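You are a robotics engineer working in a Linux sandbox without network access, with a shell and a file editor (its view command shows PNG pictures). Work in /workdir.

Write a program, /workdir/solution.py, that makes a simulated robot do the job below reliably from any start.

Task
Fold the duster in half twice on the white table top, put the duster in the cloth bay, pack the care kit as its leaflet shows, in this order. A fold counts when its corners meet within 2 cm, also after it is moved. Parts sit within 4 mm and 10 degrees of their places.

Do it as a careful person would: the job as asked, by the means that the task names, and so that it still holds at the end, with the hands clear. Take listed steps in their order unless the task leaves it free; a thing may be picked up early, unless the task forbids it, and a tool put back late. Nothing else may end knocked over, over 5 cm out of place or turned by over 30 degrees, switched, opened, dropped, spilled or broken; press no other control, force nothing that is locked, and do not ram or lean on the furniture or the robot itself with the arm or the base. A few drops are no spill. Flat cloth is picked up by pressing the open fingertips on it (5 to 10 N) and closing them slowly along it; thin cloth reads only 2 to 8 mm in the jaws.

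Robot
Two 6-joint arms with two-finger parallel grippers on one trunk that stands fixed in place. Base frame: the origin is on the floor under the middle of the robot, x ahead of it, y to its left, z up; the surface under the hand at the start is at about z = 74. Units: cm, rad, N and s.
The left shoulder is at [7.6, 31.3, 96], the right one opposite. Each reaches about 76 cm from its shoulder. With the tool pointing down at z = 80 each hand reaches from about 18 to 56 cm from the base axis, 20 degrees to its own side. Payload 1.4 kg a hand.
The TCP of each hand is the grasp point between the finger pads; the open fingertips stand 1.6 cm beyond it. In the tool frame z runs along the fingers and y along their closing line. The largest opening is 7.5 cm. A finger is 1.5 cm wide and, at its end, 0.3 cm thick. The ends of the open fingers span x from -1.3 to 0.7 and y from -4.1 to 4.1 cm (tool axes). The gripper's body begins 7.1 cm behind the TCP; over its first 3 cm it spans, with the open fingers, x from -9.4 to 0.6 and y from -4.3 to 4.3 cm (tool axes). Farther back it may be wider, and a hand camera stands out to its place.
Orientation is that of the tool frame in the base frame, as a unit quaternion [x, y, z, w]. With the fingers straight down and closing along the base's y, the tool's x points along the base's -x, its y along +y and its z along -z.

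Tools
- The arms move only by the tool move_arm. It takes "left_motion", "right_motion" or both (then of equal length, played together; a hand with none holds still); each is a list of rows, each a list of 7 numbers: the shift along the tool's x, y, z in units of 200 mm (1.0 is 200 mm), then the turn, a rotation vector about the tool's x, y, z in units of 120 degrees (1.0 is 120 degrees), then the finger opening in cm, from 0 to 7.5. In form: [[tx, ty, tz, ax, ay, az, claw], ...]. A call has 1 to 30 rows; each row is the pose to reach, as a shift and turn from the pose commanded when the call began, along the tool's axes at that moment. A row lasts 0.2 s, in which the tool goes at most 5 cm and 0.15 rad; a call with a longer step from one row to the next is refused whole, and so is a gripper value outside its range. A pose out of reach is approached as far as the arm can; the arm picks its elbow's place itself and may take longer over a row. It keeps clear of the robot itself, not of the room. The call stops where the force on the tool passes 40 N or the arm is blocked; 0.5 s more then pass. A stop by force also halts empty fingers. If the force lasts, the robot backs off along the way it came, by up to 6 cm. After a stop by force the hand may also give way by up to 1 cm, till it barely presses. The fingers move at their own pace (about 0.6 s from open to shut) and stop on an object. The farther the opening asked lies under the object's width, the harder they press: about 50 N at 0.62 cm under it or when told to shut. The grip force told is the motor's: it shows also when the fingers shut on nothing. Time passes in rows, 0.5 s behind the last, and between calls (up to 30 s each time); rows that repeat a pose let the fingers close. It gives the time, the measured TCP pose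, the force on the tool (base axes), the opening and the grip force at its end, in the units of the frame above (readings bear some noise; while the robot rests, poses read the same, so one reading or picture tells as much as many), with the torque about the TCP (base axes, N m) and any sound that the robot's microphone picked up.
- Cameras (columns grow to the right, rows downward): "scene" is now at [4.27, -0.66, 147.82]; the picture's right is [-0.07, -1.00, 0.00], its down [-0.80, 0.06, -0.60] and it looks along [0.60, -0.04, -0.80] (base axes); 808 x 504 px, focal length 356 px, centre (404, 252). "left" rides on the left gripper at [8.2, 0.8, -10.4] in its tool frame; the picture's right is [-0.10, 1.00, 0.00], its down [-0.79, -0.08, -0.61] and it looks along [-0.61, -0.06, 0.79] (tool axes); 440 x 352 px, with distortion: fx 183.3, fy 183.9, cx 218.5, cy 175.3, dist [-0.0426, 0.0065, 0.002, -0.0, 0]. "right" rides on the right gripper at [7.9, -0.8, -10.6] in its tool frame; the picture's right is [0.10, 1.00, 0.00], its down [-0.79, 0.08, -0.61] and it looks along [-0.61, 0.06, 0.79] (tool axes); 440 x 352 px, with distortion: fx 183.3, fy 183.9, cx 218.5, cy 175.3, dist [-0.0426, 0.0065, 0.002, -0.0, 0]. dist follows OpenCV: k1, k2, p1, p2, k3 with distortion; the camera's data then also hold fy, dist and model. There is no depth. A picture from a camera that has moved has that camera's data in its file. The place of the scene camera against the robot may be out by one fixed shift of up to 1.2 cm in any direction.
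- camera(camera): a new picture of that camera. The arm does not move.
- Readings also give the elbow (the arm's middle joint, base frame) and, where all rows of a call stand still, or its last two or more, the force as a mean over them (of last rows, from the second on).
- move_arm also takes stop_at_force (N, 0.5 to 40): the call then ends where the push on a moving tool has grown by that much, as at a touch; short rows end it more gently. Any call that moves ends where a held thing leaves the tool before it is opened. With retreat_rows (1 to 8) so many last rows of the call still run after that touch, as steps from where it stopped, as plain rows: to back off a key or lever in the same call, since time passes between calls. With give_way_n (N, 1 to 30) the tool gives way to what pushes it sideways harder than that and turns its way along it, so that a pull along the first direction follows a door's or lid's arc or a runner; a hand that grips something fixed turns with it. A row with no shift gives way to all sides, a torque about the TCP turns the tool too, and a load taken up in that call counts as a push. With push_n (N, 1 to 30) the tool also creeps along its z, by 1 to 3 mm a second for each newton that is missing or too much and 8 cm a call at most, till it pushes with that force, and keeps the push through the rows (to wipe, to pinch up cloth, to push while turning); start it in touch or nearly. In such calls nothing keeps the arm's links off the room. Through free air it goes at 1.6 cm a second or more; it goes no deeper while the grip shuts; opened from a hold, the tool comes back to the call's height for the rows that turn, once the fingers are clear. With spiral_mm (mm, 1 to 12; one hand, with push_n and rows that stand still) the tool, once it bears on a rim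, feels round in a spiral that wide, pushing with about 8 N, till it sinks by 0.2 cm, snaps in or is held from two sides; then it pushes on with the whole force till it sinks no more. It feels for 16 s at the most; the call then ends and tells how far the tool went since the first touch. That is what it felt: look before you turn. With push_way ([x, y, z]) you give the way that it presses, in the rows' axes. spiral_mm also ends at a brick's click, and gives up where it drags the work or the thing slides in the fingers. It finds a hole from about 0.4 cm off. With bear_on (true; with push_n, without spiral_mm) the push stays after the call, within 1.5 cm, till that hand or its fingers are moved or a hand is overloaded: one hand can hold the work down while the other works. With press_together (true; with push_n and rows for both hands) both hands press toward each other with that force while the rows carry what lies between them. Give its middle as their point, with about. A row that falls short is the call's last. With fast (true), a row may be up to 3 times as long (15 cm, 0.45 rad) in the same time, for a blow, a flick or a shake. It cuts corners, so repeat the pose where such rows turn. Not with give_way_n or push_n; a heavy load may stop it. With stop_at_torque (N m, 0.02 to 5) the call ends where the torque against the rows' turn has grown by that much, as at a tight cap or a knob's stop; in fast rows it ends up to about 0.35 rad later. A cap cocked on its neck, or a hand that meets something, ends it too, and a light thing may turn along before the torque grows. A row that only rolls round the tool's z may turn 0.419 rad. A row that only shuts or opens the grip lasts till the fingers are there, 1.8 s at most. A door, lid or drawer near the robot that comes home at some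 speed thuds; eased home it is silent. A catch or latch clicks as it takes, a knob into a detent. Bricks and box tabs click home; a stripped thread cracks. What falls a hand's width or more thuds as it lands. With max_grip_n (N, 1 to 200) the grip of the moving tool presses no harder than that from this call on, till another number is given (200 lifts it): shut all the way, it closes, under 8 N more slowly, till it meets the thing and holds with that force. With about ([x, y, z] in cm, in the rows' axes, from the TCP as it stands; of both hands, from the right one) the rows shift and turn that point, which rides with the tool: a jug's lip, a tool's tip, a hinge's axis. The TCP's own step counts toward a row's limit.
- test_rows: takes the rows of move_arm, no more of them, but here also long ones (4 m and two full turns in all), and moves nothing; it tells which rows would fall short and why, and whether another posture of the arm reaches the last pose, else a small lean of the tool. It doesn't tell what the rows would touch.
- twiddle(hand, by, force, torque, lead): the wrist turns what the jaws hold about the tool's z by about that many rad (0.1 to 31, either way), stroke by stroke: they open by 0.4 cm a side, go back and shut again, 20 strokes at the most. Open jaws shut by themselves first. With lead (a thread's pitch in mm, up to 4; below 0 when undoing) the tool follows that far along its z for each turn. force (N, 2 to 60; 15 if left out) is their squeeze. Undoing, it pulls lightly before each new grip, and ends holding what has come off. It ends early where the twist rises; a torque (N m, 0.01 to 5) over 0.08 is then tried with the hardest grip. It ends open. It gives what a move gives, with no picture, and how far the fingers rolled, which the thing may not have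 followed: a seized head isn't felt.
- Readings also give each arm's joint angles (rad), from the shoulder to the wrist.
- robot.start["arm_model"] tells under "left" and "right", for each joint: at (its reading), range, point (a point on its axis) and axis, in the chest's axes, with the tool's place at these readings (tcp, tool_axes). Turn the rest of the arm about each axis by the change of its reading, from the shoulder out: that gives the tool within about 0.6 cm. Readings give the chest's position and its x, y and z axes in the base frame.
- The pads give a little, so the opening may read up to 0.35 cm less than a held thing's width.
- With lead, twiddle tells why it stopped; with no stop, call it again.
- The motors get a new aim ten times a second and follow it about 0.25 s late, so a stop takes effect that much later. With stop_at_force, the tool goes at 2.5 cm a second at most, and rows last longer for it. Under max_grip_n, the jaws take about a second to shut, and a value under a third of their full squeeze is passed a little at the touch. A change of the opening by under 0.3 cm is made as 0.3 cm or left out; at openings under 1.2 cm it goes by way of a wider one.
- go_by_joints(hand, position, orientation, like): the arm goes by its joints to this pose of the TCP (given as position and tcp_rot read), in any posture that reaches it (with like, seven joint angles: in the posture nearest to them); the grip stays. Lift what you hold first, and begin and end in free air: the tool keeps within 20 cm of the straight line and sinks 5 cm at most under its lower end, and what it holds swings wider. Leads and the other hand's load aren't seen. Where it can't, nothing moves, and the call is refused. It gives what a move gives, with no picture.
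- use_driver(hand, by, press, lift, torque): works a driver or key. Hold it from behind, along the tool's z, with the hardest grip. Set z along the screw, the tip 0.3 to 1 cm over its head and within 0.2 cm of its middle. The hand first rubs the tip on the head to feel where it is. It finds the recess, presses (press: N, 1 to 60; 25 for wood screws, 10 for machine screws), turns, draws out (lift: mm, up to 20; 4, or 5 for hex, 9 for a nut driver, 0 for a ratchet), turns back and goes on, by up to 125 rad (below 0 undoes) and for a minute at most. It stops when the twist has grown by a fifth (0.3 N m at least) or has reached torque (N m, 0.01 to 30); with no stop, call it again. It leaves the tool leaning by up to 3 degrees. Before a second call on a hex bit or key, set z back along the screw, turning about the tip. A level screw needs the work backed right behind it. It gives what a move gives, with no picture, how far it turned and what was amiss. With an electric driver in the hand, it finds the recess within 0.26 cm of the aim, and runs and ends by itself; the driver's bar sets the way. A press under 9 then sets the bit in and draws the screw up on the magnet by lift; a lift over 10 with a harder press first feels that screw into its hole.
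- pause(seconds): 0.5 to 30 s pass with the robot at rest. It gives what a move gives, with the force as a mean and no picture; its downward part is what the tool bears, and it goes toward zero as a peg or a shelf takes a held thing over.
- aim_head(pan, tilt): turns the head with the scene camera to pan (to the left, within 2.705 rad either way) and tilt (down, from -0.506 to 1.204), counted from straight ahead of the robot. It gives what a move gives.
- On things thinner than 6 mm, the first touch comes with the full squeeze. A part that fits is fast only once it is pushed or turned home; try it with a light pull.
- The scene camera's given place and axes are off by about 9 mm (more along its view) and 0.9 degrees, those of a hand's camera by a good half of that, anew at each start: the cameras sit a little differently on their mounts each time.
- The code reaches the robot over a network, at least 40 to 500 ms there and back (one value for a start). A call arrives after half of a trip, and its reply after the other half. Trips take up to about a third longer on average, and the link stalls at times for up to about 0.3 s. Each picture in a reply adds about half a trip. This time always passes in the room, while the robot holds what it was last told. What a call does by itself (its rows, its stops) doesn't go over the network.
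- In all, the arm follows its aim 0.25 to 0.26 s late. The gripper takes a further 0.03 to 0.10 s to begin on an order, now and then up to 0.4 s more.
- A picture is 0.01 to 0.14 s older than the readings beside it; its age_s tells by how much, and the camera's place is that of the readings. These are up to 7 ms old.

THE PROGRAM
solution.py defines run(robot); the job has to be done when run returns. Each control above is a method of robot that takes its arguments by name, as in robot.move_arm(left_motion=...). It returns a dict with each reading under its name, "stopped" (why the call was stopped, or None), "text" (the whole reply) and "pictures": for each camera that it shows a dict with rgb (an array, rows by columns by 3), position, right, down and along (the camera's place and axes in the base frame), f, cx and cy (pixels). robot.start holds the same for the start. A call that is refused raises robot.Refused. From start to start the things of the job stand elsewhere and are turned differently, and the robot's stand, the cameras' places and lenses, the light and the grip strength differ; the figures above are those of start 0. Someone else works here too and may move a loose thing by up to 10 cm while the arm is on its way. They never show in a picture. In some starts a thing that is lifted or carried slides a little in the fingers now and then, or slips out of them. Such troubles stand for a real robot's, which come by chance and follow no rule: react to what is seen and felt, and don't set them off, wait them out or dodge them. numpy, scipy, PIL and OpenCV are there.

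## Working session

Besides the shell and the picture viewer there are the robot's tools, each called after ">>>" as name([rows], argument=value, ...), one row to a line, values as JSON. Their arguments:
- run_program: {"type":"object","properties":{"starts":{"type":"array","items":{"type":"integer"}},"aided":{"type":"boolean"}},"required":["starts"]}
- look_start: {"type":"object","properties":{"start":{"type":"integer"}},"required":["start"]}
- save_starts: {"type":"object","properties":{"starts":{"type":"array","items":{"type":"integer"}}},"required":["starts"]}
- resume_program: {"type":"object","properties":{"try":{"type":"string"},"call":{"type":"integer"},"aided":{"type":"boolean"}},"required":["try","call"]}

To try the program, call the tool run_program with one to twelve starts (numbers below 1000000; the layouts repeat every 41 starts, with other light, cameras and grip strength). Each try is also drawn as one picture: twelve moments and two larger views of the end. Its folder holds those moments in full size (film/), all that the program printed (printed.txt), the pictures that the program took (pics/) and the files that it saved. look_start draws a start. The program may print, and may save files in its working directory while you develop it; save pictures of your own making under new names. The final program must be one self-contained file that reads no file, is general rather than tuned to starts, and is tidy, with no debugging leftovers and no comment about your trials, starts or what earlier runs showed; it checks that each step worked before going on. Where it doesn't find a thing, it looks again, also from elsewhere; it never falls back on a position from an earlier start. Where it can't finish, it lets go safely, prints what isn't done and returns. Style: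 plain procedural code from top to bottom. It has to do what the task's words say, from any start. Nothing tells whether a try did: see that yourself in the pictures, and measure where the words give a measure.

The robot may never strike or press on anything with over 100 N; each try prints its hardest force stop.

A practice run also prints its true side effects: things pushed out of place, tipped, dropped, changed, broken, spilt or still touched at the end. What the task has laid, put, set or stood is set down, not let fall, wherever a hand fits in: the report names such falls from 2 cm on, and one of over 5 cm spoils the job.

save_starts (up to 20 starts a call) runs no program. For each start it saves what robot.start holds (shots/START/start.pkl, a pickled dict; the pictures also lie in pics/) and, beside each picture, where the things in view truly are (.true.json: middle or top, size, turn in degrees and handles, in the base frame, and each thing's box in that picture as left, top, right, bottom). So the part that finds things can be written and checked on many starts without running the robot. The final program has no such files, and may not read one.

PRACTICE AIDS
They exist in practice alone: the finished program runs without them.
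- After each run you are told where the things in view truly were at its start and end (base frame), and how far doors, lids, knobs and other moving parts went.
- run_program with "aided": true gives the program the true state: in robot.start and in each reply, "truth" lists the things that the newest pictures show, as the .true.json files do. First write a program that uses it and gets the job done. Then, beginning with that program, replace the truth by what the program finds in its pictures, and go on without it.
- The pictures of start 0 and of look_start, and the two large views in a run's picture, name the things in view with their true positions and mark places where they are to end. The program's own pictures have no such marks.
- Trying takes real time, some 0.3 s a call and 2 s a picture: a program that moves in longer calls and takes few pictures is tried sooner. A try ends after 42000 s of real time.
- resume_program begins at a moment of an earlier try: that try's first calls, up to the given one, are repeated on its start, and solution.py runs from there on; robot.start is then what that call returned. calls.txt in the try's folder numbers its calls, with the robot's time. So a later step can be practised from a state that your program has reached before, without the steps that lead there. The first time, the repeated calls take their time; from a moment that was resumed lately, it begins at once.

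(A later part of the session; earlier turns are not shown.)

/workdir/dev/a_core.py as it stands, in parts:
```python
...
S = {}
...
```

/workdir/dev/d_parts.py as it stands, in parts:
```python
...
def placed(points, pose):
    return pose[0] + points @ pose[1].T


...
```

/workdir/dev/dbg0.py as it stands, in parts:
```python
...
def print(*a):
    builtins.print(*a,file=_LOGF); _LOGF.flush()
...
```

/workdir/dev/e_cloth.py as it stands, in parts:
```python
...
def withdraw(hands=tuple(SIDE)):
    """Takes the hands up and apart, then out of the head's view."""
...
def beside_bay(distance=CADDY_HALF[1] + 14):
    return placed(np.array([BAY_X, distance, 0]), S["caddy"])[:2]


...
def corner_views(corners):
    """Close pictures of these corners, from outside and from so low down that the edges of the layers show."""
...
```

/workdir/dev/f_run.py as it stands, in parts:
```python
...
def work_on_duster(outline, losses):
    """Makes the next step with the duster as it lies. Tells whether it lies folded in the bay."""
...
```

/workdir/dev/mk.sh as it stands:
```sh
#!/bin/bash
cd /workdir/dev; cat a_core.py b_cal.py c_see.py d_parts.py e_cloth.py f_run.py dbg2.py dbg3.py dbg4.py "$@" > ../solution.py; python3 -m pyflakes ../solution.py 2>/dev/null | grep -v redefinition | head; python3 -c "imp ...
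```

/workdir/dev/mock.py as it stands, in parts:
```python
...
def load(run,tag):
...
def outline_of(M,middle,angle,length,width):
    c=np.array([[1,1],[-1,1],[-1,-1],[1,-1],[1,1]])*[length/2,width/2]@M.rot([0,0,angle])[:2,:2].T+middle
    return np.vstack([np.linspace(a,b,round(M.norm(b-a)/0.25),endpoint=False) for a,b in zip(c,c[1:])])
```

```bash
cd /workdir/dev && sed -n 275,500p e_cloth.py
```

```text
    """Presses the open fingertips down at these poses and rolls the hands till both tips bear alike."""
    shifts = {hand: -give_of(hand, pose) for hand, pose in poses.items()}
    turns = {hand: at(0.025 * left_of(heading(bearing(hand, p))), 0) for hand, (p, R) in poses.items()}
    gains, levers = {hand: 0.02 for hand in poses}, {hand: 0.0 for hand in poses}
    for rows in (7, 3, 3, 3, 3, 3):
        press([{hand: (S["aim"][hand][0] + at(shifts[hand] * share, -0.04 * (k + 1)),
                       rot(turns[hand] * share) @ S["aim"][hand][1], S["grip"][hand]) for hand in poses}
               for k, share in enumerate(np.linspace(0, 1, rows) if rows > 3 else np.ones(rows))], force)
        bearing_well = []
        for hand, pose in poses.items():
            axis = unit(np.cross(pose[1][:, 1], UP))
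            twist, load = axis @ S["last"][hand + "_wrist_torque"], S["last"][hand + "_ft_force"][2]
            lever = np.clip(100 * twist / max(load, 3.0) / (S["grip"][hand] / 2), -1, 1)
            gains[hand] *= 0.55 if lever * levers[hand] < -0.1 else 1.0
            shifts[hand], turns[hand] = 0.5 * (placed(TIP, pose) - tip_of(hand))[:2], gains[hand] * lever * axis
            levers[hand] = lever
            bearing_well.append(abs(lever) < 0.45 and load > 0.7 * force)
            print("   bear", hand, "%.2f" % lever, load, -2 * shifts[hand])  # DEV
        if all(bearing_well):
            break
    for hand, pose in poses.items():
        S["felt table"][hand] = TABLE_Z + np.clip((tip_of(hand) - placed(TIP, pose))[2] - 0.1, -0.7, 0.7)


def pinch(holds, force):
    """Pinches up the cloth as planned and lifts it a little."""
    poses, openings = ({hand: hold[key] for hand, hold in holds.items()} for key in ("pose", "opening"))
    if not play(rows_through([{hand: (*raised(pose, up), openings[hand]) for hand, pose in poses.items()}
                              for up in (3.0, 1.2, 0.8)], 3.0)):
        raise LostHold
    behind = {hand: np.clip(S["aim"][hand][0] - S["pose"][hand][0], -0.8, 0.8) for hand in poses}
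    play([{hand: (p + behind[hand] * [1, 1, 0.5] + UP * 0.5, R, openings[hand]) for hand, (p, R) in poses.items()}] * 2)
    bear_evenly(poses, force)
    down = {hand: tip_of(hand) - placed(TIP, pose) for hand, pose in poses.items()}  # DEV
    for _ in range(3):
        openings = {hand: min(openings[hand], gap(hand)) * (gap(hand) > 0.5) for hand in poses}
        shares = [*np.linspace(0, 1, round(max(openings.values()) / 0.4) + 1), 1]
        if press([{hand: (S["aim"][hand][0] + at(holds[hand]["still"] * 0.5 * share * opening, -0.04 * (k + 1)),
                          S["aim"][hand][1], float(opening * (1 - share))) for hand, opening in openings.items()}
                  for k, share in enumerate(shares)], force):
            break
    S["grip"].update({hand: 0.0 for hand in poses})
    got = {hand: tip_of(hand) - placed(TIP, pose) for hand, pose in poses.items()}  # DEV
    play(rows_through([{hand: (*raised(S["aim"][hand], 4.0), 0.0) for hand in poses}] * 2, 2.0))
    resync(*poses)
    if max(map(gap, poses)) > 0.5:
        set_grip(poses, [0.0] * 4)
    picture(list(poses)[0])  # DEV
    for hand in poses: print("   pinch", hand, placed(TIP, poses[hand])[:2], "open %.1f" % holds[hand]["opening"], "down", down[hand], "got", got[hand], "gap", gap(hand), near_corner3(tip_of(hand)))  # DEV


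def aimed(hand, hold, layers, reach=2.5):
    """The same plan after a look with the hand's camera; None if the duster is no longer there, or its corner is
    not found where several layers are to be taken."""
    view, corner, spot = look(hand), hold["corner"], hold["spot"]
    z = CLOTH_Z + 0.1 * (layers - 1) + level_at(spot)
    seen = corner and corner_in(view, corner, reach, z)
    if seen is None:
        pixels = project(view, np.column_stack([grid(spot - 3.5, spot + 3.5, 0.5), np.full(225, z)]))
        covered = sample(np.float32(cloth_mask(view, True)), pixels, 0).sum()
        return hold if covered >= 0.15 * sample(view["free"], pixels, 0).sum() and layers == 1 else None
    turn = wrap(angle_of(seen["inward"]) - angle_of(corner["inward"]))
    R = rot([0, 0, turn])[:2, :2]
    return hold_at(hand, seen["tip"] + R @ (spot - corner["tip"]), hold["yaws"] + turn, hold["pitch"], hold["opening"],
                   seen, R @ hold["still"]) or (hold if layers == 1 else None)


def hovering(hold):
    """The pose over a hold from which the hand's camera also sees its corner."""
    p, R = hold["pose"]
    to_corner = hold["corner"]["tip"] - hold["spot"] if hold["corner"] else np.zeros(2)
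    return p + at(unit(to_corner) * max(0.3 * norm(to_corner), norm(to_corner) - 2.5), 5.0), R


def take_up(holds, force=6, layers=1):
    """The hands go to their holds and pinch up the duster; one that gets nothing tries again, reaching farther in.
    Gives the holds taken."""
    S["grip"].update({hand: hold["opening"] for hand, hold in holds.items()})
    approach({hand: hovering(hold) for hand, hold in holds.items()})
    hands = list(holds)
    for _ in range(3):
        holds = dict(holds, **{hand: aimed(hand, holds[hand], layers) for hand in hands})
        if not all(holds.values()):
            break
        pinch({hand: holds[hand] for hand in hands}, force)
        hands = [hand for hand in holds if not has_cloth(hand)]
        if not hands:
            return holds
        for hand in hands:
            hold, (more, steady) = holds[hand], (0.8, 0.5) if layers == 1 else (0.5, 1.0)
            holds[hand] = dict(hold, opening=min(OPEN, hold["opening"] + more), spot=hold["spot"] + more / 2 * hold["still"],
                               still=steady * hold["still"])
        play([{hand: (*hovering(holds[hand]), holds[hand]["opening"]) for hand in hands}] * 3)
    raise LostHold


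def carry_cloth(ways, step=3.0):
    """Takes the hands that hold the duster along their ways. After a stop they go on if they still hold it."""
    frames = rows_through(frames_along(ways, step))
    for _ in range(4):
        if play(frames) or not all(map(has_cloth, ways)):
            break
        nearest = np.argmin([sum(norm(frame[hand][0] - S["pose"][hand][0]) for hand in ways) for frame in frames])
        frames = frames[min(nearest + 2, len(frames) - 1):]
    if not all(has_cloth(hand) and norm(way[-1][0] - S["pose"][hand][0]) < 8 for hand, way in ways.items()):
        raise LostHold


def let_go(*hands, wide=3.0):
    """Opens the fingers close over the table and lifts them off the cloth."""
    play([{hand: (*raised(S["aim"][hand], 0.05 * k), wide * min(k, 5) / 5) for hand in hands} for k in range(1, 7)])
    travel({hand: [raised(S["aim"][hand], 7.0)] for hand in hands}, step=2.5)


def withdraw(hands=tuple(SIDE)):
    """Takes the hands up and apart, then out of the head's view."""
    ways = {}
    for hand in hands:
        p, R = S["aim"][hand]
        if abs(p[1]) < 40:
            away = p + [max(0.0, 28 - p[0]), 8 * SIDE[hand], 7 * (p[2] < 92)]
            ways[hand] = [(away, wrist_pose(hand, away, wrist_angles(hand, p, R)))]
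    if ways:
        travel(ways)
    park(*hands)


def trailing_way(hand):
    """A way that lifts the duster off the table and draws it across the zone, so that its farthest corner trails."""
    side, here = SIDE[hand], tip_of(hand)[:2]
    first, last = S["zone"] + [7, -16 * side], S["zone"] + [12, 18 * side]
    way = [(here, 8 + 2 * level_at(here)), (0.6 * here + 0.4 * (S["zone"] + [12, 0]), 28), (first + [2, 6 * side], 39), (first, 39),
           (0.9 * first + 0.1 * last, 34), (0.1 * first + 0.9 * last, 4), (last, 2)]
    return [holding(hand, spot, height, tool(-0.7 * side, 0.3)) for spot, height in way]


def lay_aside():
    """After a mishap: lays down in the zone what a hand still holds, and takes the hands away."""
    resync(*SIDE)
    holders = [hand for hand in SIDE if has_cloth(hand)]
    high = any(tip_of(hand)[2] > TABLE_Z + 8 for hand in holders)
    if len(holders) == 2 and high:
        travel(abreast([(2, 20), (20, 2)], max(11.0, norm(between_hands()) - 1)))
    empty = [hand for hand in SIDE if hand not in holders]
    S["grip"].update({hand: 3.0 for hand in empty})
    withdraw(empty)
    if len(holders) == 1 and high:
        travel({holders[0]: trailing_way(holders[0])})
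    if holders:
        travel({hand: [raised(S["aim"][hand], min(0.0, TABLE_Z + level_at(tip_of(hand)[:2]) + 2 - tip_of(hand)[2]))]
                for hand in holders})
        let_go(*holders)
    withdraw()


# ---------------------------------------------------------------- spreading the duster

def hanging_stations(x):
    """Stations that lift the duster from where the hands hold it till it hangs free at x."""
    here = (tip_of("left") + tip_of("right"))[0] / 2 - S["zone"][0]
    return [(0.85 * here + 0.15 * x, 13), (0.4 * here + 0.6 * x, 25), (x, HANGS + 4)]


def lay_out(span, length=None):
    """Lifts the duster by both hands and lays it down going away from the robot, so that its lower end trails.
    If it is not known how long it hangs, the hands first draw it taut."""
    first, last = (max(21.0 - S["zone"][0], -7), (1.5, 1.6)) if length else (-4.0, (3, 2.2))
    carry_cloth(abreast(hanging_stations(first), span))
    while span - norm(between_hands()) < 1.2 and span < 40 and not length:
        span += 2.5
        carry_cloth(abreast([(first, HANGS + 4)], span))
    if not length:
        span = norm(between_hands())
        length = HANGS - 6 * (span > 31)
    print("taut at", round(norm(between_hands()), 1), gap("left"), gap("right"))  # DEV
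    # The lower end first only grazes the table, so that it trails and does not tuck under.
    graze = [(first, length + 0.8)] * 4 + [(5, length - 0.9), (9, length - 3)]
    carry_cloth(abreast(graze + [(length + last[0], last[1])], span), 2.0)
    S["trailing"] = S["zone"]


def edge_hold(hand, corner, way, pitch, top_only):
    """The plan for taking an edge at its corner, or beside a dog-ear. With both fingertips on the cloth it takes only
    the top layer."""
    inset = corner["ear"] + 1 if corner.get("ear", 0) > 2.4 else INSET
    return corner_hold(hand, corner, way, pitch, *((inset + 0.6, 5.7, -0.5) if top_only else (inset, DEEP)))


def by_edge(outline, corners):
    """Hangs the duster by the corners of an edge that faces the robot. If it lay open, it is then folded in half;
    else it is laid out again."""
    top_only, pitch = openness(outline) < 0.6, pitch_for(norm(corners["left"]["tip"] - corners["right"]["tip"]) - 2 * INSET)
    holds = {hand: edge_hold(hand, corner, SIDE[hand], pitch, top_only) for hand, corner in corners.items()}
    if not fit_together(holds):
        return False
    top("edge", pts=[hold["spot"] for hold in holds.values()], outline=outline); print("EDGE", top_only)  # DEV
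    if openness(outline) > 0.72: mark("edge%d" % _N[0])  # DEV
    seen = [hold["corner"] for hold in take_up(holds).values()]
    length, span = norm(seen[0]["tip"] - seen[1]["tip"]), norm(between_hands())
    whole = openness(outline) > 0.72 and length > CLOTH - 0.6 and span > 25 and not any(corner.get("blunt", True) for corner in seen)
    print("   edge %.2f span %.2f" % (length, span), whole, gap("left"), gap("right"))  # DEV
    if not (whole and max(map(gap, SIDE)) < TWO_LAYERS and first_fold(span + TAUT)):
        lay_out(span, HANGS - top_only)
        smooth_far_hem()
    return True


def smooth_far_hem():
    """Lets go of the hem by which the duster was laid out, and pats its corners flat."""
    held = (tip_of("left") + tip_of("right"))[:2] / 2
    slip_off(heading(0), min(5.0, S["table"][0] + 9 - held[0]))
    far = {hand: corner_in(look(hand), corner, 2.0) for hand, corner in end_corners(held + [HELD, 0], heading(0), CLOTH).items()}
    print("SMOOTH", tr())  # DEV
    if any(far.values()):
        pat({hand: corner for hand, corner in far.items() if corner})


def turn_out(near, far, holds, mirrored):
    """The near hand takes a corner, the other one the edge beside it. They hang the duster and lay it out sideways,
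    so that the corner's other edge comes to face the robot."""
    take_up(holds)
    side, span = SIDE[near], np.clip(norm(between_hands()), 17.0, 19.5)
    across, out = heading(-0.44 * side), heading(1.13 * side)
    inner = np.array([max(32.5, S["zone"][0] + 3), max(-10.0, S["table"][1] - 7) if near == "left" else 10.0])
    start, way = (inner - out * 2, out) if mirrored else (inner + out * (HANGS + 3), -out)
```

```bash
cd /workdir/dev && sed -n 500,700p e_cloth.py
```

```text
    def ways(stations):
        return {near: [holding(near, spot, height, tool(angle_of(across), 0.3)) for spot, height in stations],
                far: [holding(far, spot + span * across, max(height, 3.5), tool(bearing(far, spot + span * across)))
                      for spot, height in stations]}

    carry_cloth({hand: [raised(S["aim"][hand], 8.0)] for hand in SIDE})
    carry_cloth(ways([(start + 8 * way + [2, 0], HANGS + 6), (start, HANGS + 6)]))
    stations = ((0, HANGS + 1.5), (2, HANGS - 1), (HANGS + 1, 3.5), (HANGS + 4, 0.8))
    carry_cloth(ways([(start + way * gone, height) for gone, height in stations]))
    let_go(*SIDE, wide=5.0)
    S["trailing"] = start


def by_corner(outline, corner, way):
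    """Takes a square corner and the straight edge that leaves it this way round."""
    leg = leg_of(outline, corner, way, 0, 26)
    near, far = sorted(SIDE, key=lambda hand: SIDE[hand] * (leg[81] - corner["tip"])[1])
    at_corner = edge_hold(near, corner, way, 0.3, openness(outline) < 0.6)
    for k in (81, 89, 73, 95) if at_corner else ():
        spot = leg[k] + 3.0 * way * left_of(unit(leg[k + 8] - leg[k - 8]))
        holds = {near: at_corner, far: hold_at(far, spot, bearing(far, spot) + np.array([0, 0.5, -0.5, 1, -1]), 0.0)}
        if fit_together(holds):
            top("turn", pts=[hold["spot"] for hold in holds.values()], outline=outline); print("TURN", near, way)  # DEV
            turn_out(near, far, holds, way != SIDE[near])
            return True
    return False


def end_hold(hand, end, other):
    """The plan for pinching a point that sticks out, facing the other hand's point."""
    along = other - end["tip"]
    inward = unit(end["inward"] + 0.3 * unit(along))
    return hold_at(hand, end["tip"] + OFF_TIP * inward, [angle_of(inward + weight * unit(along)) for weight in (0.5, 2, 9)],
                   pitch_for(norm(along) - 4))


def by_ends(outline, left, right):
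    """Takes two points that stick out and lays the duster out between them."""
    holds = {"left": end_hold("left", left, right["tip"]), "right": end_hold("right", right, left["tip"])}
    if not fit_together(holds):
        return False
    top("ends", pts=[hold["spot"] for hold in holds.values()], outline=outline); print("ENDS")  # DEV
    take_up(holds)
    lay_out(max(norm(between_hands()) - 1, 15.0))
    let_go(*SIDE)
    return True


def by_point(outline, edge, inward):
    """One hand takes the top layer near the border and draws the duster across the zone. The other one takes the
    corner that trails, and both lay it out."""
    for hand in sorted(SIDE, key=lambda hand: norm(edge - BASE[hand][:2]) + 15 * SIDE[hand] * inward[1]):
        hold = hold_at(hand, edge + 4.2 * inward, angle_of(inward) + np.array([0, 0.5, -0.5, math.pi, 1, -1]), 0.1, 4.6)
        if hold:
            break
    else:
        return False
    top("trail", pts=[hold["spot"]], outline=outline); print("TRAIL")  # DEV
    take_up({hand: hold})
    carry_cloth({hand: trailing_way(hand)}, 3.5)
    other, held = other_hand(hand), tip_of(hand)[:2]
    tail = max(corners_of(see_cloth("tail")), key=lambda end: norm(end["tip"] - held), default=None)
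    hold = tail and norm(tail["tip"] - held) > 18 and end_hold(other, tail, held)
    if hold and gap(hand) < 0.45:
        take_up({other: hold})
        lay_out(max(norm(between_hands()) - 1, 15.0))
        let_go(*SIDE)
    else:
        let_go(hand)
        S["trailing"] = tail["tip"] if tail else S["zone"]
    return True


def ways_to_spread(outline):
    """What the duster might be taken by: (merit, the step, its arguments)."""
    corners, middle, is_open, found = corners_of(outline), outline.mean(0), openness(outline) > 0.33, []
    for first in corners:
        from_tail, flaw = norm(first["tip"] - S["trailing"]), min(first["flaw"], 1.5)
        found.append((8 + 25 * (not is_open) + 0.5 * norm(first["tip"] - middle) - 0.2 * from_tail - 2 * flaw, by_point,
                      (first["tip"], unit(first["inward"] + unit(middle - first["tip"])))))
        for way in (1, -1):
            rough = line_of(leg_of(outline, first, way, 1, 21))[2]
            if flaw < 1 and rough < 0.55 and is_open:
                found.append((39 - 8 * flaw - 0.3 * from_tail - 10 * rough, by_corner, (first, way)))
        for second in corners:
            between, along = first["tip"] - second["tip"], (second["index"] - first["index"]) % len(outline) * SPACING
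            length, flaws = norm(between), (flaw, min(second["flaw"], 1.5))
            if unit(between)[1] > 0.5 and length > 17:
                merit = min(length, 28) - 4 * sum(flaws) - 0.3 * (first["tip"] + second["tip"] - 2 * middle)[0]
                found.append((merit - 10 * (along > length + 8 and openness(outline) > 0.6), by_ends, (first, second)))
                if max(flaws) < 1.1 and 24.5 < length < CLOTH + 1.4 and 21 < along < length + 1.5 and openness(outline) > 0.45:
                    merit = 65 if length > CLOTH - 1.2 else 40
                    found.append((merit - sum(flaws), by_edge, ({"left": first, "right": second},)))
    for k in range(0, len(outline), 16):
        found.append((0.0, by_point, (outline[k - 4], left_of(unit(outline[k] - outline[k - 8])))))
    return found


def spread_more(outline, chance):
    """Makes the most promising step towards a duster that hangs by one hem; chance varies the choice."""
    def rank(way):
        return chance * S["dice"].normal() - way[0] + 15 * (way[1] is not by_corner and way[1].__name__ == S["last step"])

    for _, step, arguments in sorted(ways_to_spread(outline), key=rank):
        if step(outline, *arguments):
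            S["last step"] = step.__name__
            return
    raise Failed("the duster lies out of reach")


# ---------------------------------------------------------------- folding

# How far short of the far end, and how high, the hands pass as they lay half of the duster down and turn back over it.
FOLDING = [(1, HANGS - 0.9), (5, 23), (10.5, 20), (15, 17.3), (18.3, 14.5), (16, 11), (13, 9.2), (9.5, 6.3, 0.3 * TRAIL)]


def end_corners(end, outward, width):
    """By hand, the corners of an end of this width as they should be."""
    along = left_of(outward) * np.sign(outward[0])
    return {hand: {"tip": end + side * width / 2 * along, "inward": unit(-outward - side * along), "legs": 7.0}
            for hand, side in SIDE.items()}


def open_along(way, steps, hands=tuple(SIDE)):
    """Lets go of what was laid down going this way. The fingers on that side keep their place while the others open;
    each step gives the opening, and how far the hands have gone on and up."""
    start, frames = {hand: S["aim"][hand] for hand in hands}, []
    for opening, ahead, up in steps:
        frames.append({})
        for hand, (p, R) in start.items():
            tip = placed(TIP, (p, R)) + R[:, 1] * np.sign(R[:2, 1] @ -way) * opening / 2 + at(way * ahead, up)
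            frames[-1][hand] = (*holding(hand, tip[:2], tip[2] - S["felt table"][hand], R), opening)
    play(frames)


def slip_off(way, reach=5.0):
    """The fingers open a little as they go on, so that the hem unrolls between them and slides out."""
    steps = [(0.7, 0.6, 0)] + [(1.5, ahead, 0) for ahead in np.arange(1.4, reach, 0.67)]
    open_along(way, steps + [(1.5, reach + 0.3, 1.0), (1.5, reach + 0.3, 3.5)])


def lay_on(far, span):
    """Lays the hem that the hands hold on the far corners. Gives these as last seen."""
    ahead = -left_of(unit(far["left"]["tip"] - far["right"]["tip"]))
    for stations in ([(HELD + 3.0, 3.1, TRAIL)] * 2, [(HELD + 0.8, 1.6, TRAIL)] + [(HELD, 1.1, TRAIL)] * 2):
        ends = {hand: corner["tip"] + (S["aim"][hand][0] - S["pose"][hand][0])[:2] * [0, 1] for hand, corner in far.items()}
        carry_cloth(facing((ends["left"] + ends["right"]) / 2, ahead, span, stations), 1.2)
        if len(stations) == 2:
            far = {hand: corner_in(look(hand), dict(corner, legs=4.75), 1.5, CLOTH_Z + 0.2) or corner for hand, corner in far.items()}
    for hand in SIDE: keep(look(hand), "down"); print("DOWN", hand, "tip-far", (tip_of(hand)[:2] - far[hand]["tip"]) @ np.array([ahead, left_of(ahead)]).T, tr() and [(np.array(c) + at(gauge(), 0) - tip_of(hand)).round(1).tolist() for c in tr()[0] if norm(c - tip_of(hand)) < 7])  # DEV
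    slip_off(ahead)
    return far, ahead


def pat(corners):
    """A pinch leaves a corner curled. The shut fingertips brush these corners outwards and hold them flat."""
    def poses(inside, height):
        return {hand: holding(hand, corner["tip"] + inside * corner["inward"], levels[hand] + height, tool(-0.5 * SIDE[hand]))
                for hand, corner in corners.items()}

    def run_through(stations, step):
        play(rows_through([{hand: (*pose, 0.0) for hand, pose in poses(*station).items()} for station in stations], step))

    levels = {hand: level_at(corner["tip"]) for hand, corner in corners.items()}
    S["grip"].update({hand: 0.0 for hand in corners})
    travel({hand: [pose] for hand, pose in poses(5.5, 4.0).items()})
    run_through([(5.5, 1.2)] + [(5.5, -0.4)] * 3, 1.0)
    levels = {hand: tip_of(hand)[2] - S["felt table"][hand] for hand in corners}
    print("   pat levels", levels, [S["last"][hand + "_ft_force"] for hand in corners])  # DEV
    run_through([(5.5, 0.9), (5.5, 0.7), (0.8, 0.6)], 0.7)
    patted("swept", corners)  # DEV
    run_through([(0.8, 1.5), (2.5, 4.0)], 1.5)
    corners = {hand: corner_in(look(hand), corner, 3.0, CLOTH_Z + level_at(corner["tip"])) or corner for hand, corner in corners.items()}
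    run_through([(1.3, 2.5)] + [(0.8, -0.6)] * 15, 1.0)
    patted("held", corners)  # DEV
    run_through([(0.8, 1.0), (1.5, 4.0)], 1.5)
    patted("free", corners)  # DEV


def first_fold(span):
    """With a hem in the hands: hangs the duster, lays its lower half down towards the robot and the hem on its far
    end. Tells whether that end came to lie flat; if not, the hands still hold the duster."""
    end = np.array([max(43.0, S["zone"][0] + 14.5), max(0.5, S["zone"][1])])
    carry_cloth(abreast(hanging_stations(end[0] + 8 - S["zone"][0]), span))
    carry_cloth(facing(end, heading(0), span, [(-8, HANGS + 2)] + [(-8, HANGS + 0.8)] * 4 + FOLDING), 1.5)
    far = {hand: corner_in(look(hand), corner, 4.0) for hand, corner in end_corners(end, heading(0), CLOTH).items()}
    between = all(far.values()) and far["left"]["tip"] - far["right"]["tip"]
    print("FAR", between, norm(between), tr())  # DEV
    if abs(norm(between) - CLOTH - 0.3) > 1.3 or min(corner["fit"] for corner in far.values()) < 0.72:
        return False
    far, ahead = lay_on(far, span)
    S["folds"] = 1
    for hand in SIDE: keep(look(hand), "laid" + hand)  # DEV
    print("LAID", strip_err(ahead))  # DEV
    pat(far)
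    S["askew"] = not layers_meet(far, 1.8, 1.9)
    return True


def unfold(outline):
```

```bash
cd /workdir/dev && ./mk.sh l2.py; cat t14.py; cat mock.py | head -120; time timeout 500 python3 t14.py 2>&1 | tail -40
```

```text
from mock import *
M=load('128_start14','half'); S=M.S; M.print=lambda *a:None
M.layers_meet=lambda c,*a:M.corner_views(c) and True; M.top=lambda *a,**k:None; M.mark=lambda t:None
S.update({'dice': np.random.default_rng(0), 'askew': False, 'folds': 0, 'chance': 0.0, 'last step': '', 'trailing': S['zone']})
z=S['zone']; M.tr=lambda:([[0,0,74],[1,0,74],[0,1,74],[0,0,74.2]],1,1)
def step(*a):
    M.withdraw(); t=S['robot'].t; r=M.work_on_duster(outline_of(M,*a),0); print(a[1:],r,S['last step'],S['folds'],round(S['robot'].t-t))
M.see_cloth=lambda tag='':outline_of(M,z+[12,0],1.4,30,10)
step(z+[14,0],1.5,20,10)
step(z+[18,0],0.8,22,22)
step(z+[12,0],1.57,29,20)
step(z+[16,0],1.57,29,28.8)
step(np.array([36,0.5]),1.57,29,14.5)
step(z+[21,1],0,29,14.5)
step(np.array([36,0.5]),0,14.6,14.5)
step(M.placed(np.array([M.BAY_X,0,0]),S['caddy'])[:2],0,14.6,14.5)
S['folds']=1; S['askew']=True
step(np.array([36,0.5]),1.57,29,14.5)
"""Ideal arms without cloth, to run code paths offline. usage: from mock import *; M=load(run,tag)"""
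import os,pickle,glob,importlib.util,numpy as np,math,sys
from scipy.spatial.transform import Rotation
def load(run,tag):
    os.makedirs('/tmp/mock',exist_ok=True); os.chdir('/tmp/mock')
    spec=importlib.util.spec_from_file_location('sol','/workdir/solution.py'); M=importlib.util.module_from_spec(spec); spec.loader.exec_module(M)
    import builtins; M.print=builtins.print
    S=M.S; S.update(pickle.load(open(f'/workdir/runs/{run}/state_{tag}.pkl','rb')))
    class Robot:
        class Refused(Exception): pass
        def __init__(s): s.pose=dict(S['sent']); s.gap={h:7.5 for h in M.SIDE}; s.t=0; s.low=9
        def reply(s,text=''):
            r={'time':s.t,'stopped':None,'text':text}
            for h,(p,R) in s.pose.items():
                r.update({h+'_position':p,h+'_tcp_rot':Rotation.from_matrix(R).as_quat(),h+'_finger_gap':max(s.gap[h],0.2),h+'_ft_force':[0,0,7.],h+'_wrist_torque':[0,0,0.],h+'_gripper_force':0})
            return r
        def move_arm(s,**k):
            for h in M.SIDE:
                rows=k.get(h+'_motion')
                if not rows: continue
                assert len(rows)<=30
                p0=s.pose[h]; last=p0
                for i,r in enumerate(rows):
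                    p=M.chain(p0,(np.array(r[:3])*20,M.rot(np.array(r[3:6])*math.radians(120))))
                    assert M.norm(p[0]-last[0])<=(15 if k.get('fast') else 5) and M.norm(M.rotvec(last[1].T@p[1]))<=0.15,(h,i,M.norm(p[0]-last[0]),M.norm(M.rotvec(last[1].T@p[1])))
                    q=M.joints_for(h,*p); m=np.minimum(q-M.LOW,M.HIGH-q)
                    if m.min()<0: print('LIMIT',h,p[0].round(1),m.round(2),[f.name for f in __import__('traceback').extract_stack()][-6:-2])
                    last=p
                s.pose[h]=last; s.gap[h]=rows[-1][6]; n=len(rows)
            s.t+=0.2*n+0.8
            return s.reply()
        def test_rows(s,**k): return s.reply()
        def pause(s,seconds): return s.reply()
    S['robot']=Robot(); M.note(S['robot'].reply())
    V={h:pickle.load(open(glob.glob(f'/workdir/runs/081_start19/v*_one{h}.pkl')[0],'rb'))['view'] for h in M.SIDE}
    def picture(name):
        if name=='scene': return dict(V['left'],name='scene')
        return dict(V[name],pose=M.chain(S['pose'][name],S['fix'][name]['mount']),tool=S['pose'][name],gap=M.gap(name))
    M.picture=picture
    M.corner_in=lambda view,corner,reach,z=0:dict(corner,blunt=False,fit=.8)
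    return M
def outline_of(M,middle,angle,length,width):
    c=np.array([[1,1],[-1,1],[-1,-1],[1,-1],[1,1]])*[length/2,width/2]@M.rot([0,0,angle])[:2,:2].T+middle
    return np.vstack([np.linspace(a,b,round(M.norm(b-a)/0.25),endpoint=False) for a,b in zip(c,c[1:])])
(1.5, 20, 10) False by_point 0 57
(0.8, 22, 22) False by_corner 0 28
(1.57, 29, 20) False by_edge 0 45
(1.57, 29, 28.8) False by_edge 1 56
(1.57, 29, 14.5) False by_edge 1 17
(0, 29, 14.5) False by_edge 1 17
(0, 14.6, 14.5) False by_edge 0 0
Traceback (most recent call last):
  File "/workdir/dev/t14.py", line 16, in <module>
    step(M.placed(np.array([M.BAY_X,0,0]),S['caddy'])[:2],0,14.6,14.5)
    ~~~~^^^^^^^^^^^^^^^^^^^^^^^^^^^^^^^^^^^^^^^^^^^^^^^^^^^^^^^^^^^^^^
  File "/workdir/dev/t14.py", line 7, in step
    M.withdraw(); t=S['robot'].t; r=M.work_on_duster(outline_of(M,*a),0); print(a[1:],r,S['last step'],S['folds'],round(S['robot'].t-t))
                                    ~~~~~~~~~~~~~~~~^^^^^^^^^^^^^^^^^^^^
  File "/workdir/solution.py", line 2562, in work_on_duster
    spread_more(outline, S["chance"] + 4 * losses)
    ~~~~~~~~~~~^^^^^^^^^^^^^^^^^^^^^^^^^^^^^^^^^^^
  File "/workdir/solution.py", line 2150, in spread_more
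    if step(outline, *arguments):
       ~~~~^^^^^^^^^^^^^^^^^^^^^
  File "/workdir/solution.py", line 2104, in by_point
    take_up({hand: hold})
    ~~~~~~~^^^^^^^^^^^^^^
  File "/workdir/solution.py", line 1913, in take_up
    raise LostHold
sol.LostHold
real	0m1.793s
user	0m1.908s
sys	0m0.090s
```

```bash
cd /workdir/dev && cat > t14.py <<'EOF'
from mock import *
M=load('128_start14','half'); S=M.S; M.print=lambda *a:None
M.layers_meet=lambda c,*a:M.corner_views(c) and True; M.top=lambda *a,**k:None; M.mark=lambda t:None
M.show=M.watch=M.patted=lambda *a,**k:None
S.update({'dice': np.random.default_rng(0), 'askew': False, 'folds': 0, 'chance': 0.0, 'last step': '', 'trailing': S['zone']})
z=S['zone']; M.tr=lambda:([[0,0,74],[1,0,74],[0,1,74],[0,0,74.2]],1,1)
def step(*a):
    M.withdraw(); t=S['robot'].t; r=M.work_on_duster(outline_of(M,*a),0); print(a[1:],r,S['last step'],S['folds'],round(S['robot'].t-t))
M.see_cloth=lambda tag='':outline_of(M,z+[12,0],1.4,30,10)
step(z+[14,0],1.5,20,10)
step(z+[18,0],0.8,22,22)
step(z+[12,0],1.57,29,20)
step(z+[16,0],1.57,29,28.8)
step(np.array([36,0.5]),1.57,29,14.5)
step(np.array([49,0.5]),0,29,14.5)
step(np.array([36,0.5]),0,14.6,14.5)
step(M.beside_bay(),0,14.6,14.5)
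step(M.placed(np.array([M.BAY_X,0,0]),S['caddy'])[:2],0,14.6,14.5)
S['folds']=1; S['askew']=True
step(np.array([36,0.5]),1.57,29,14.5)
EOF
python3 t14.py; cat dbg4.py; cat dbg3.py | head -80; cat s2.py
```

```text
(1.5, 20, 10) False by_point 0 57
(0.8, 22, 22) False by_corner 0 28
(1.57, 29, 20) False by_edge 0 45
(1.57, 29, 28.8) False by_edge 1 56
(1.57, 29, 14.5) False by_edge 1 17
(0, 29, 14.5) False by_edge 2 47
(0, 14.6, 14.5) False by_edge 2 26
(0, 14.6, 14.5) False by_edge 3 24
(0, 14.6, 14.5) True by_edge 3 3
(1.57, 29, 14.5) False by_edge 0 44

def uvz(p):
    O, U = S['frame']
    q = np.atleast_2d(p) - at(O, 74)
    return np.stack([q[:, :2] @ U, q[:, :2] @ -left_of(U), q[:, 2]], 1).round(1).tolist()

def state(tag):
    if not tr(): return
    C = np.array(tr()[0])[S['layers']] + at(gauge(), 0)
    print(tag, uvz(C), 'L', uvz(tip_of('left')), gap('left'), 'max', max(dists()))

def set_layers(U):
    C = np.array(tr()[0]); o = np.argsort(C[:, :2] @ U); far, near = list(o[2:]), list(o[:2])
    mate = {f: next((n for n in near if (n - f) % 2), near[0]) for f in far}
    far.sort(key=lambda f: C[f, 2] + C[mate[f], 2])
    S['layers'] = [far[0], far[1], mate[far[1]], mate[far[0]]]

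def samples2(tag, O=None, U=None):
    keep(look('left'), 'f2' + tag)
    if O is not None:
        S['frame'] = (O, U); set_layers(U)
    state(tag.upper())

def packet_views(outline):
    middle, diagonal = diagonal_of(outline)
    U = heading(S['open corner'] + math.pi / 4); V = -left_of(U); S['far'] = (middle, diagonal, outline)
    S['grip']['left'] = OPEN
    for k, (tag, u, v, z, yaw, pitch) in enumerate((('pktop', 3, 0, 6.5, 0, 0.15), ('pklow', 3.5, 1, 2.8, 0, 0.45), ('pkcorner', 5.4, 5.4, 3, -0.785, 0.15))):
        pose = holding('left', middle + u * U + v * V, z, tool(angle_of(-U) + yaw, pitch))
        if clearance(placed(hand_points(OPEN), pose), obstacles(('duster',))) > 0.5:
            travel({'left': [pose]}) if k else go_over('left', pose)
            sample_view(look('left'), tag, U)
    withdraw(['left'])

def samples1(end, ahead):
    S.pop('layers', None); S['ahead'] = ahead; S['far'] = (end, ahead)
    S['grip'].update(left=OPEN, right=OPEN)
    travel(facing(end, ahead, 25, [(2, 4.0)] * 2))
    for hand in SIDE: sample_view(look(hand), 'one' + hand, ahead)
    print('FOLDED', strip_err(ahead))


def hanging(tag, hands):
    keep(picture('scene'), 'hang' + tag)
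    if tr():
        C = np.array(tr()[0]) + at(gauge(), 0)
        print('HANG', tag, len(hands), 'below', (tip_of(list(hands)[0])[2] - C[:, 2]).round(1), dists())

def patted(tag, corners):
    return
    for hand in corners:
        keep(look(hand), 'pat' + tag + hand)
        print('   pat', tag, hand, tip_of(hand) - at(corners[hand]['tip'], 74), S['last'][hand + '_ft_force'],
              tr() and [(np.array(c) + at(gauge() - corners[hand]['tip'], -74)).round(1).tolist() for c in tr()[0] if norm(c[:2] - corners[hand]['tip']) < 9])

def samples3(tag):
    for hand in SIDE: keep(look(hand), 'sq' + tag + hand)
    print('SQ', tag, layers(heading(0)), gap('left'), gap('right'), tip_of('left'), tip_of('right'), tr() and tr()[0][S['layers'][0]])

def tent(tag, ahead):
    sample_view(look('left'), 'tent' + tag, ahead) if tag == 'raised' else keep(look('left'), 'tent' + tag)
    if tag in ('raised', 'up'): keep(look('right'), 'tentR' + tag)
    if tr():
        A = np.array([[*ahead, 0], [*-left_of(ahead), 0], [0, 0, 1]]); O = at(tip_of('left')[:2], 74)
        C = np.array(tr()[0])[S['layers']] + at(gauge(), 0)
        print('TENT', tag, 'top/bottom', ((C[2:] - O) @ A.T).round(1).tolist(), 'tipz %.2f' % (tip_of('left')[2] - 74), 'K', ((tip_of('right') - O) @ A.T).round(1), 'F', S['last']['left_ft_force'][2], gap('left'), gap('right'), 'far', C[0].round(1))

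def near_corner3(p):
    if not tr(): return
    E = np.array(tr()[0]) + at(gauge(), 0) - p; i = int(np.linalg.norm(E, axis=1).argmin()); return i, E[i].round(1).tolist()

def show(tag, a):
    keep(look('left'), 'L' + tag)
    if not tr(): return
    A = np.array([[*a, 0], [*-left_of(a), 0], [0, 0, 1]]); O = at(S['P0'], 74)
    C = np.array(tr()[0])[S['layers']] + at(gauge(), 0)
    print('SHOW', tag, 'top/bot', ((C[2:] - O) @ A.T).round(1).tolist(), 'L', ((tip_of('left') - O) @ A.T).round(1), 'K', ((tip_of('right') - O) @ A.T).round(1),
          'in tool', ((C[2:] - tip_of('left')) @ S['pose']['left'][1]).round(1).tolist(), 'F', S['last']['left_ft_force'][2], gap('left'), gap('right'), 'far', ((C[:2] - O) @ A.T).round(1).tolist())


def more_views(hand, corner):
    S['far'] = {hand: corner}; S['grip'][hand] = OPEN; lv = level_at(corner['tip'] + 5 * corner['inward'])
    for k, (inside, height, pitch) in enumerate(((6.5, 2.4 + 8 * lv, 0.62 - 0.5 * lv), (8, 2.2 + 3 * lv, 0.15), (7, 2.2 + 3 * lv, -0.3))):
        spot = corner['tip'] + inside * corner['inward']
        yaw = bearing(hand, spot) + np.clip(wrap(angle_of(corner["inward"]) - bearing(hand, spot)), -1.7, 1.7)
        pose = holding(hand, spot, height, tool(yaw, pitch))
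        travel({hand: [pose] * 2}) if k else approach({hand: pose})
        sample_view(look(hand), 'mv%d_%d%s' % (k, S['folds'], hand), heading(S.get('open corner', 0) - math.pi / 4))

def top(tag='',cam=None,outline=None,k=6,c=None,pts=()):
    cam=cam or picture('scene'); _N[0]+=1
    c=c if c is not None else S['zone']+[14,0]
    x1,y1=c[0]+24,c[1]+25
    X,Y=np.meshgrid(x1-np.arange(48*k)/k,y1-np.arange(50*k)/k,indexing='ij')
    im=sample(cam['rgb'],project(cam,np.stack([X,Y,0*X+74.2],-1)))[:,:,::-1].copy()
    px=lambda q:(int((y1-q[1])*k),int((x1-q[0])*k))
    t=S['truth'].get('duster'); off=gauge()
    if t:
        for i,q in enumerate(t['own_corners']):
            u=px(np.array(q[:2])+off); cv2.putText(im,str(i),(u[0]-4,u[1]+4),0,0.45,(255,0,0),1)
    if outline is not None:
        for q in corners_of(outline):
            if q['flaw']<1.5: cv2.line(im,px(q['tip']-q['inward']*2.5),px(q['tip']-q['inward']*1),(0,160,0) if q['flaw']<1 else (0,0,255),2)
    for q in pts: cv2.drawMarker(im,px(q),(0,160,0),cv2.MARKER_CROSS,9,1)
    cv2.imwrite(f's{_N[0]:03d}_T{tag}.png',im)
    print('top',_N[0],tag,tr(),'area',outline is not None and round(area_of(outline)), dists())
    return cam
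def gauge():
    t=S['truth'].get('care kit caddy')
    if t and 'gauge' not in S: S['gauge']=S['caddy'][0][:2]-t['centre'][:2]
    return S.get('gauge',np.zeros(2))
def dists():
    if not tr(): return
    C=np.array(tr()[0]); return [round(norm(C[i]-C[j]),1) for i,j in((0,1),(1,2),(2,3),(3,0),(0,2),(1,3))]
def near_corner(p):
    if not tr(): return
    E=np.array(tr()[0])[:,:2]+gauge()-p; i=int(np.linalg.norm(E,axis=1).argmin()); return i,E[i].round(1)
def resume(robot,run,tag):
    begin(robot); keepers={k:S[k] for k in('robot','last')}
    S.update(pickle.load(open(f'/workdir/runs/{run}/state_{tag}.pkl','rb'))); S.update(keepers); note(robot.start)
def mark(tag):
    note(S['robot'].pause(seconds=0.5)); dump(tag); print('MARK',tag)
def watch(hand, tag):
    keep(look(hand), hand + '_' + tag.replace(' ', '')); print(tag, tr(), dists(), gap(hand), 'tip', tip_of(hand))
def pairs(ahead):
    if not tr(): return
    C=np.array(tr()[0]); A=np.array([[*ahead,0],[*left_of(ahead),0],[0,0,1]]); m=C.mean(0); m[2]=74
    return 'in frame', ((C-m)@A.T).round(1).tolist()
def variant():
    import os
    for k in range(1000):
        try: os.mkdir(f'/tmp/variant/{k}'); return k
        except FileExistsError: pass
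def set_layers(outline):
    if not tr(): return
    C=np.array(tr()[0]); o=np.argsort(C[:,0]); far,near=list(o[2:]),list(o[:2])
    mate={f:next((n for n in near if (n-f)%2),near[0]) for f in far}
    far.sort(key=lambda f:C[f,2]+C[mate[f],2])
    S['layers']=[far[0],far[1],mate[far[1]],mate[far[0]]]
def layers(ahead):
    if not tr() or 'layers' not in S: return
    S['truth']={t['name']:t for t in S['last'].get('truth',[])} if S['last'].get('truth') and 0 else S['truth']
    C=np.array(tr()[0])[S['layers']]; A=np.array([[*ahead,0],[*left_of(ahead),0],[0,0,1]])
    return ' '.join('(%.1f %.1f %.1f)'%tuple(v) for v in ((C-C[0])@A.T)[1:])+' max %.1f'%max(dists())
def sample_view(view,tag,ahead):
    _N[0]+=1
    pickle.dump(dict(view={k:view.get(k) for k in('pose','f','c','dist','rgb','name','gap','tool')},truth=tr(),gauge=gauge(),
        S={k:v for k,v in S.items() if k in('fix','own gripper','caddy','table','parts','layers','open corner','zone','far','pose','felt table')}),open(f'v{_N[0]:03d}_{tag}.pkl','wb'))
    keep(view,tag); print(tag.upper(),layers(ahead))
def strip_err(ahead):
    if not tr(): return
    C=np.array(tr()[0]); A=np.array([[*ahead,0],[*left_of(ahead),0],[0,0,1]]); Q=(C-C.mean(0))@A.T
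    o=np.argsort(-Q[:,1]); out=[]
    for pair in (o[:2],o[2:]):
        b,t=sorted(pair,key=lambda i:C[i,2]); out.append('(%.1f %.1f %.1f)'%tuple(Q[t]-Q[b]))
    return ' '.join(out)
def side_view(hand,corner,ahead,yaw,pitch,tag):
    S['grip'][hand]=OPEN
    R=tool(yaw,pitch); cam=R@np.array([8.0,0,-12.1])
    ok=travel({hand:[holding(hand,corner+heading(yaw)*(1.5),2.6,R)]})
    view=look(hand); S['far']=(corner,ahead); sample_view(view,tag,ahead)
def samples1(end,ahead):
    S.pop('layers',None); S['ahead']=ahead
    watch('left','released'); watch('right','released'); print('FOLDED',strip_err(ahead))
def samples2(end,ahead,width):
    S['ahead']=ahead
    watch('left','released'); print('RELEASED',layers(ahead))
def ironed(hand,tip,outward):
"""s2.py run_glob: compact story of each start"""
import sys,glob,re
for d in sorted(glob.glob('/workdir/runs/'+sys.argv[1]),key=lambda d:int(d.split('start')[-1])):
    L=open(d+'/log.txt').read().split('\n'); out=d.split('start')[-1]+':'; D=[0]*6
    for l in L:
        m=re.search(r'top (\d+) loop .*?\]\], ([\d.]+), ([\d.]+)\) area (\d+) \[(.*)\]',l)
        if m: out+=' %s=%d'%(m[1],float(m[2])*100); D=sorted(map(float,m[5].split(',')))
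        m=re.search(r' (TURN|APEX|ENDS|TRAIL|EDGE|LOST|REJECTED|FAILED|UNFOLD|FAR)\b',l)
        if m: out+={'TURN':' U','APEX':'+A','ENDS':' N','TRAIL':' T','EDGE':' E'+'t'*('True' in l),'UNFOLD':' unf','FAR':' f','LOST':' lost:'+''.join(re.findall(r"'(\w+)'",l)[-2:-1]),'REJECTED':' rej(%.1f %.1f %.1f)'%(D[0],D[1],D[-1]),'FAILED':' FAILED'+l.split('FAILED')[-1]}[m[1]]
        if ' FOLDED' in l: out+=' FOLDED@%d'%float(l.split()[0])+l.split('FOLDED')[1]
        if ' RELEASED' in l: out+=' REL'+l.split('max')[-1]
        if ' TURNED' in l: out+=' TURNED(%.1f %.1f)'%(D[0],D[1])
        if ' PACKET' in l: out+=' PACKET(%.1f)'%D[-1]
        if ' INBAY' in l: out+=' BAY(%.1f)@%d'%(D[-1],float(l.split()[0]))
        if 'PLAY' in l and 'left the tool' not in l and not out.endswith('!'): out+=' '+('arm' if 'other arm' in l else 'body' if 'body' in l else 'force' if 'force' in l else '?')+'!'
    try:
        if 'Traceback' in open(d+'/printed.txt').read(): out+=' CRASH'
    except OSError: pass
    print(out)
```

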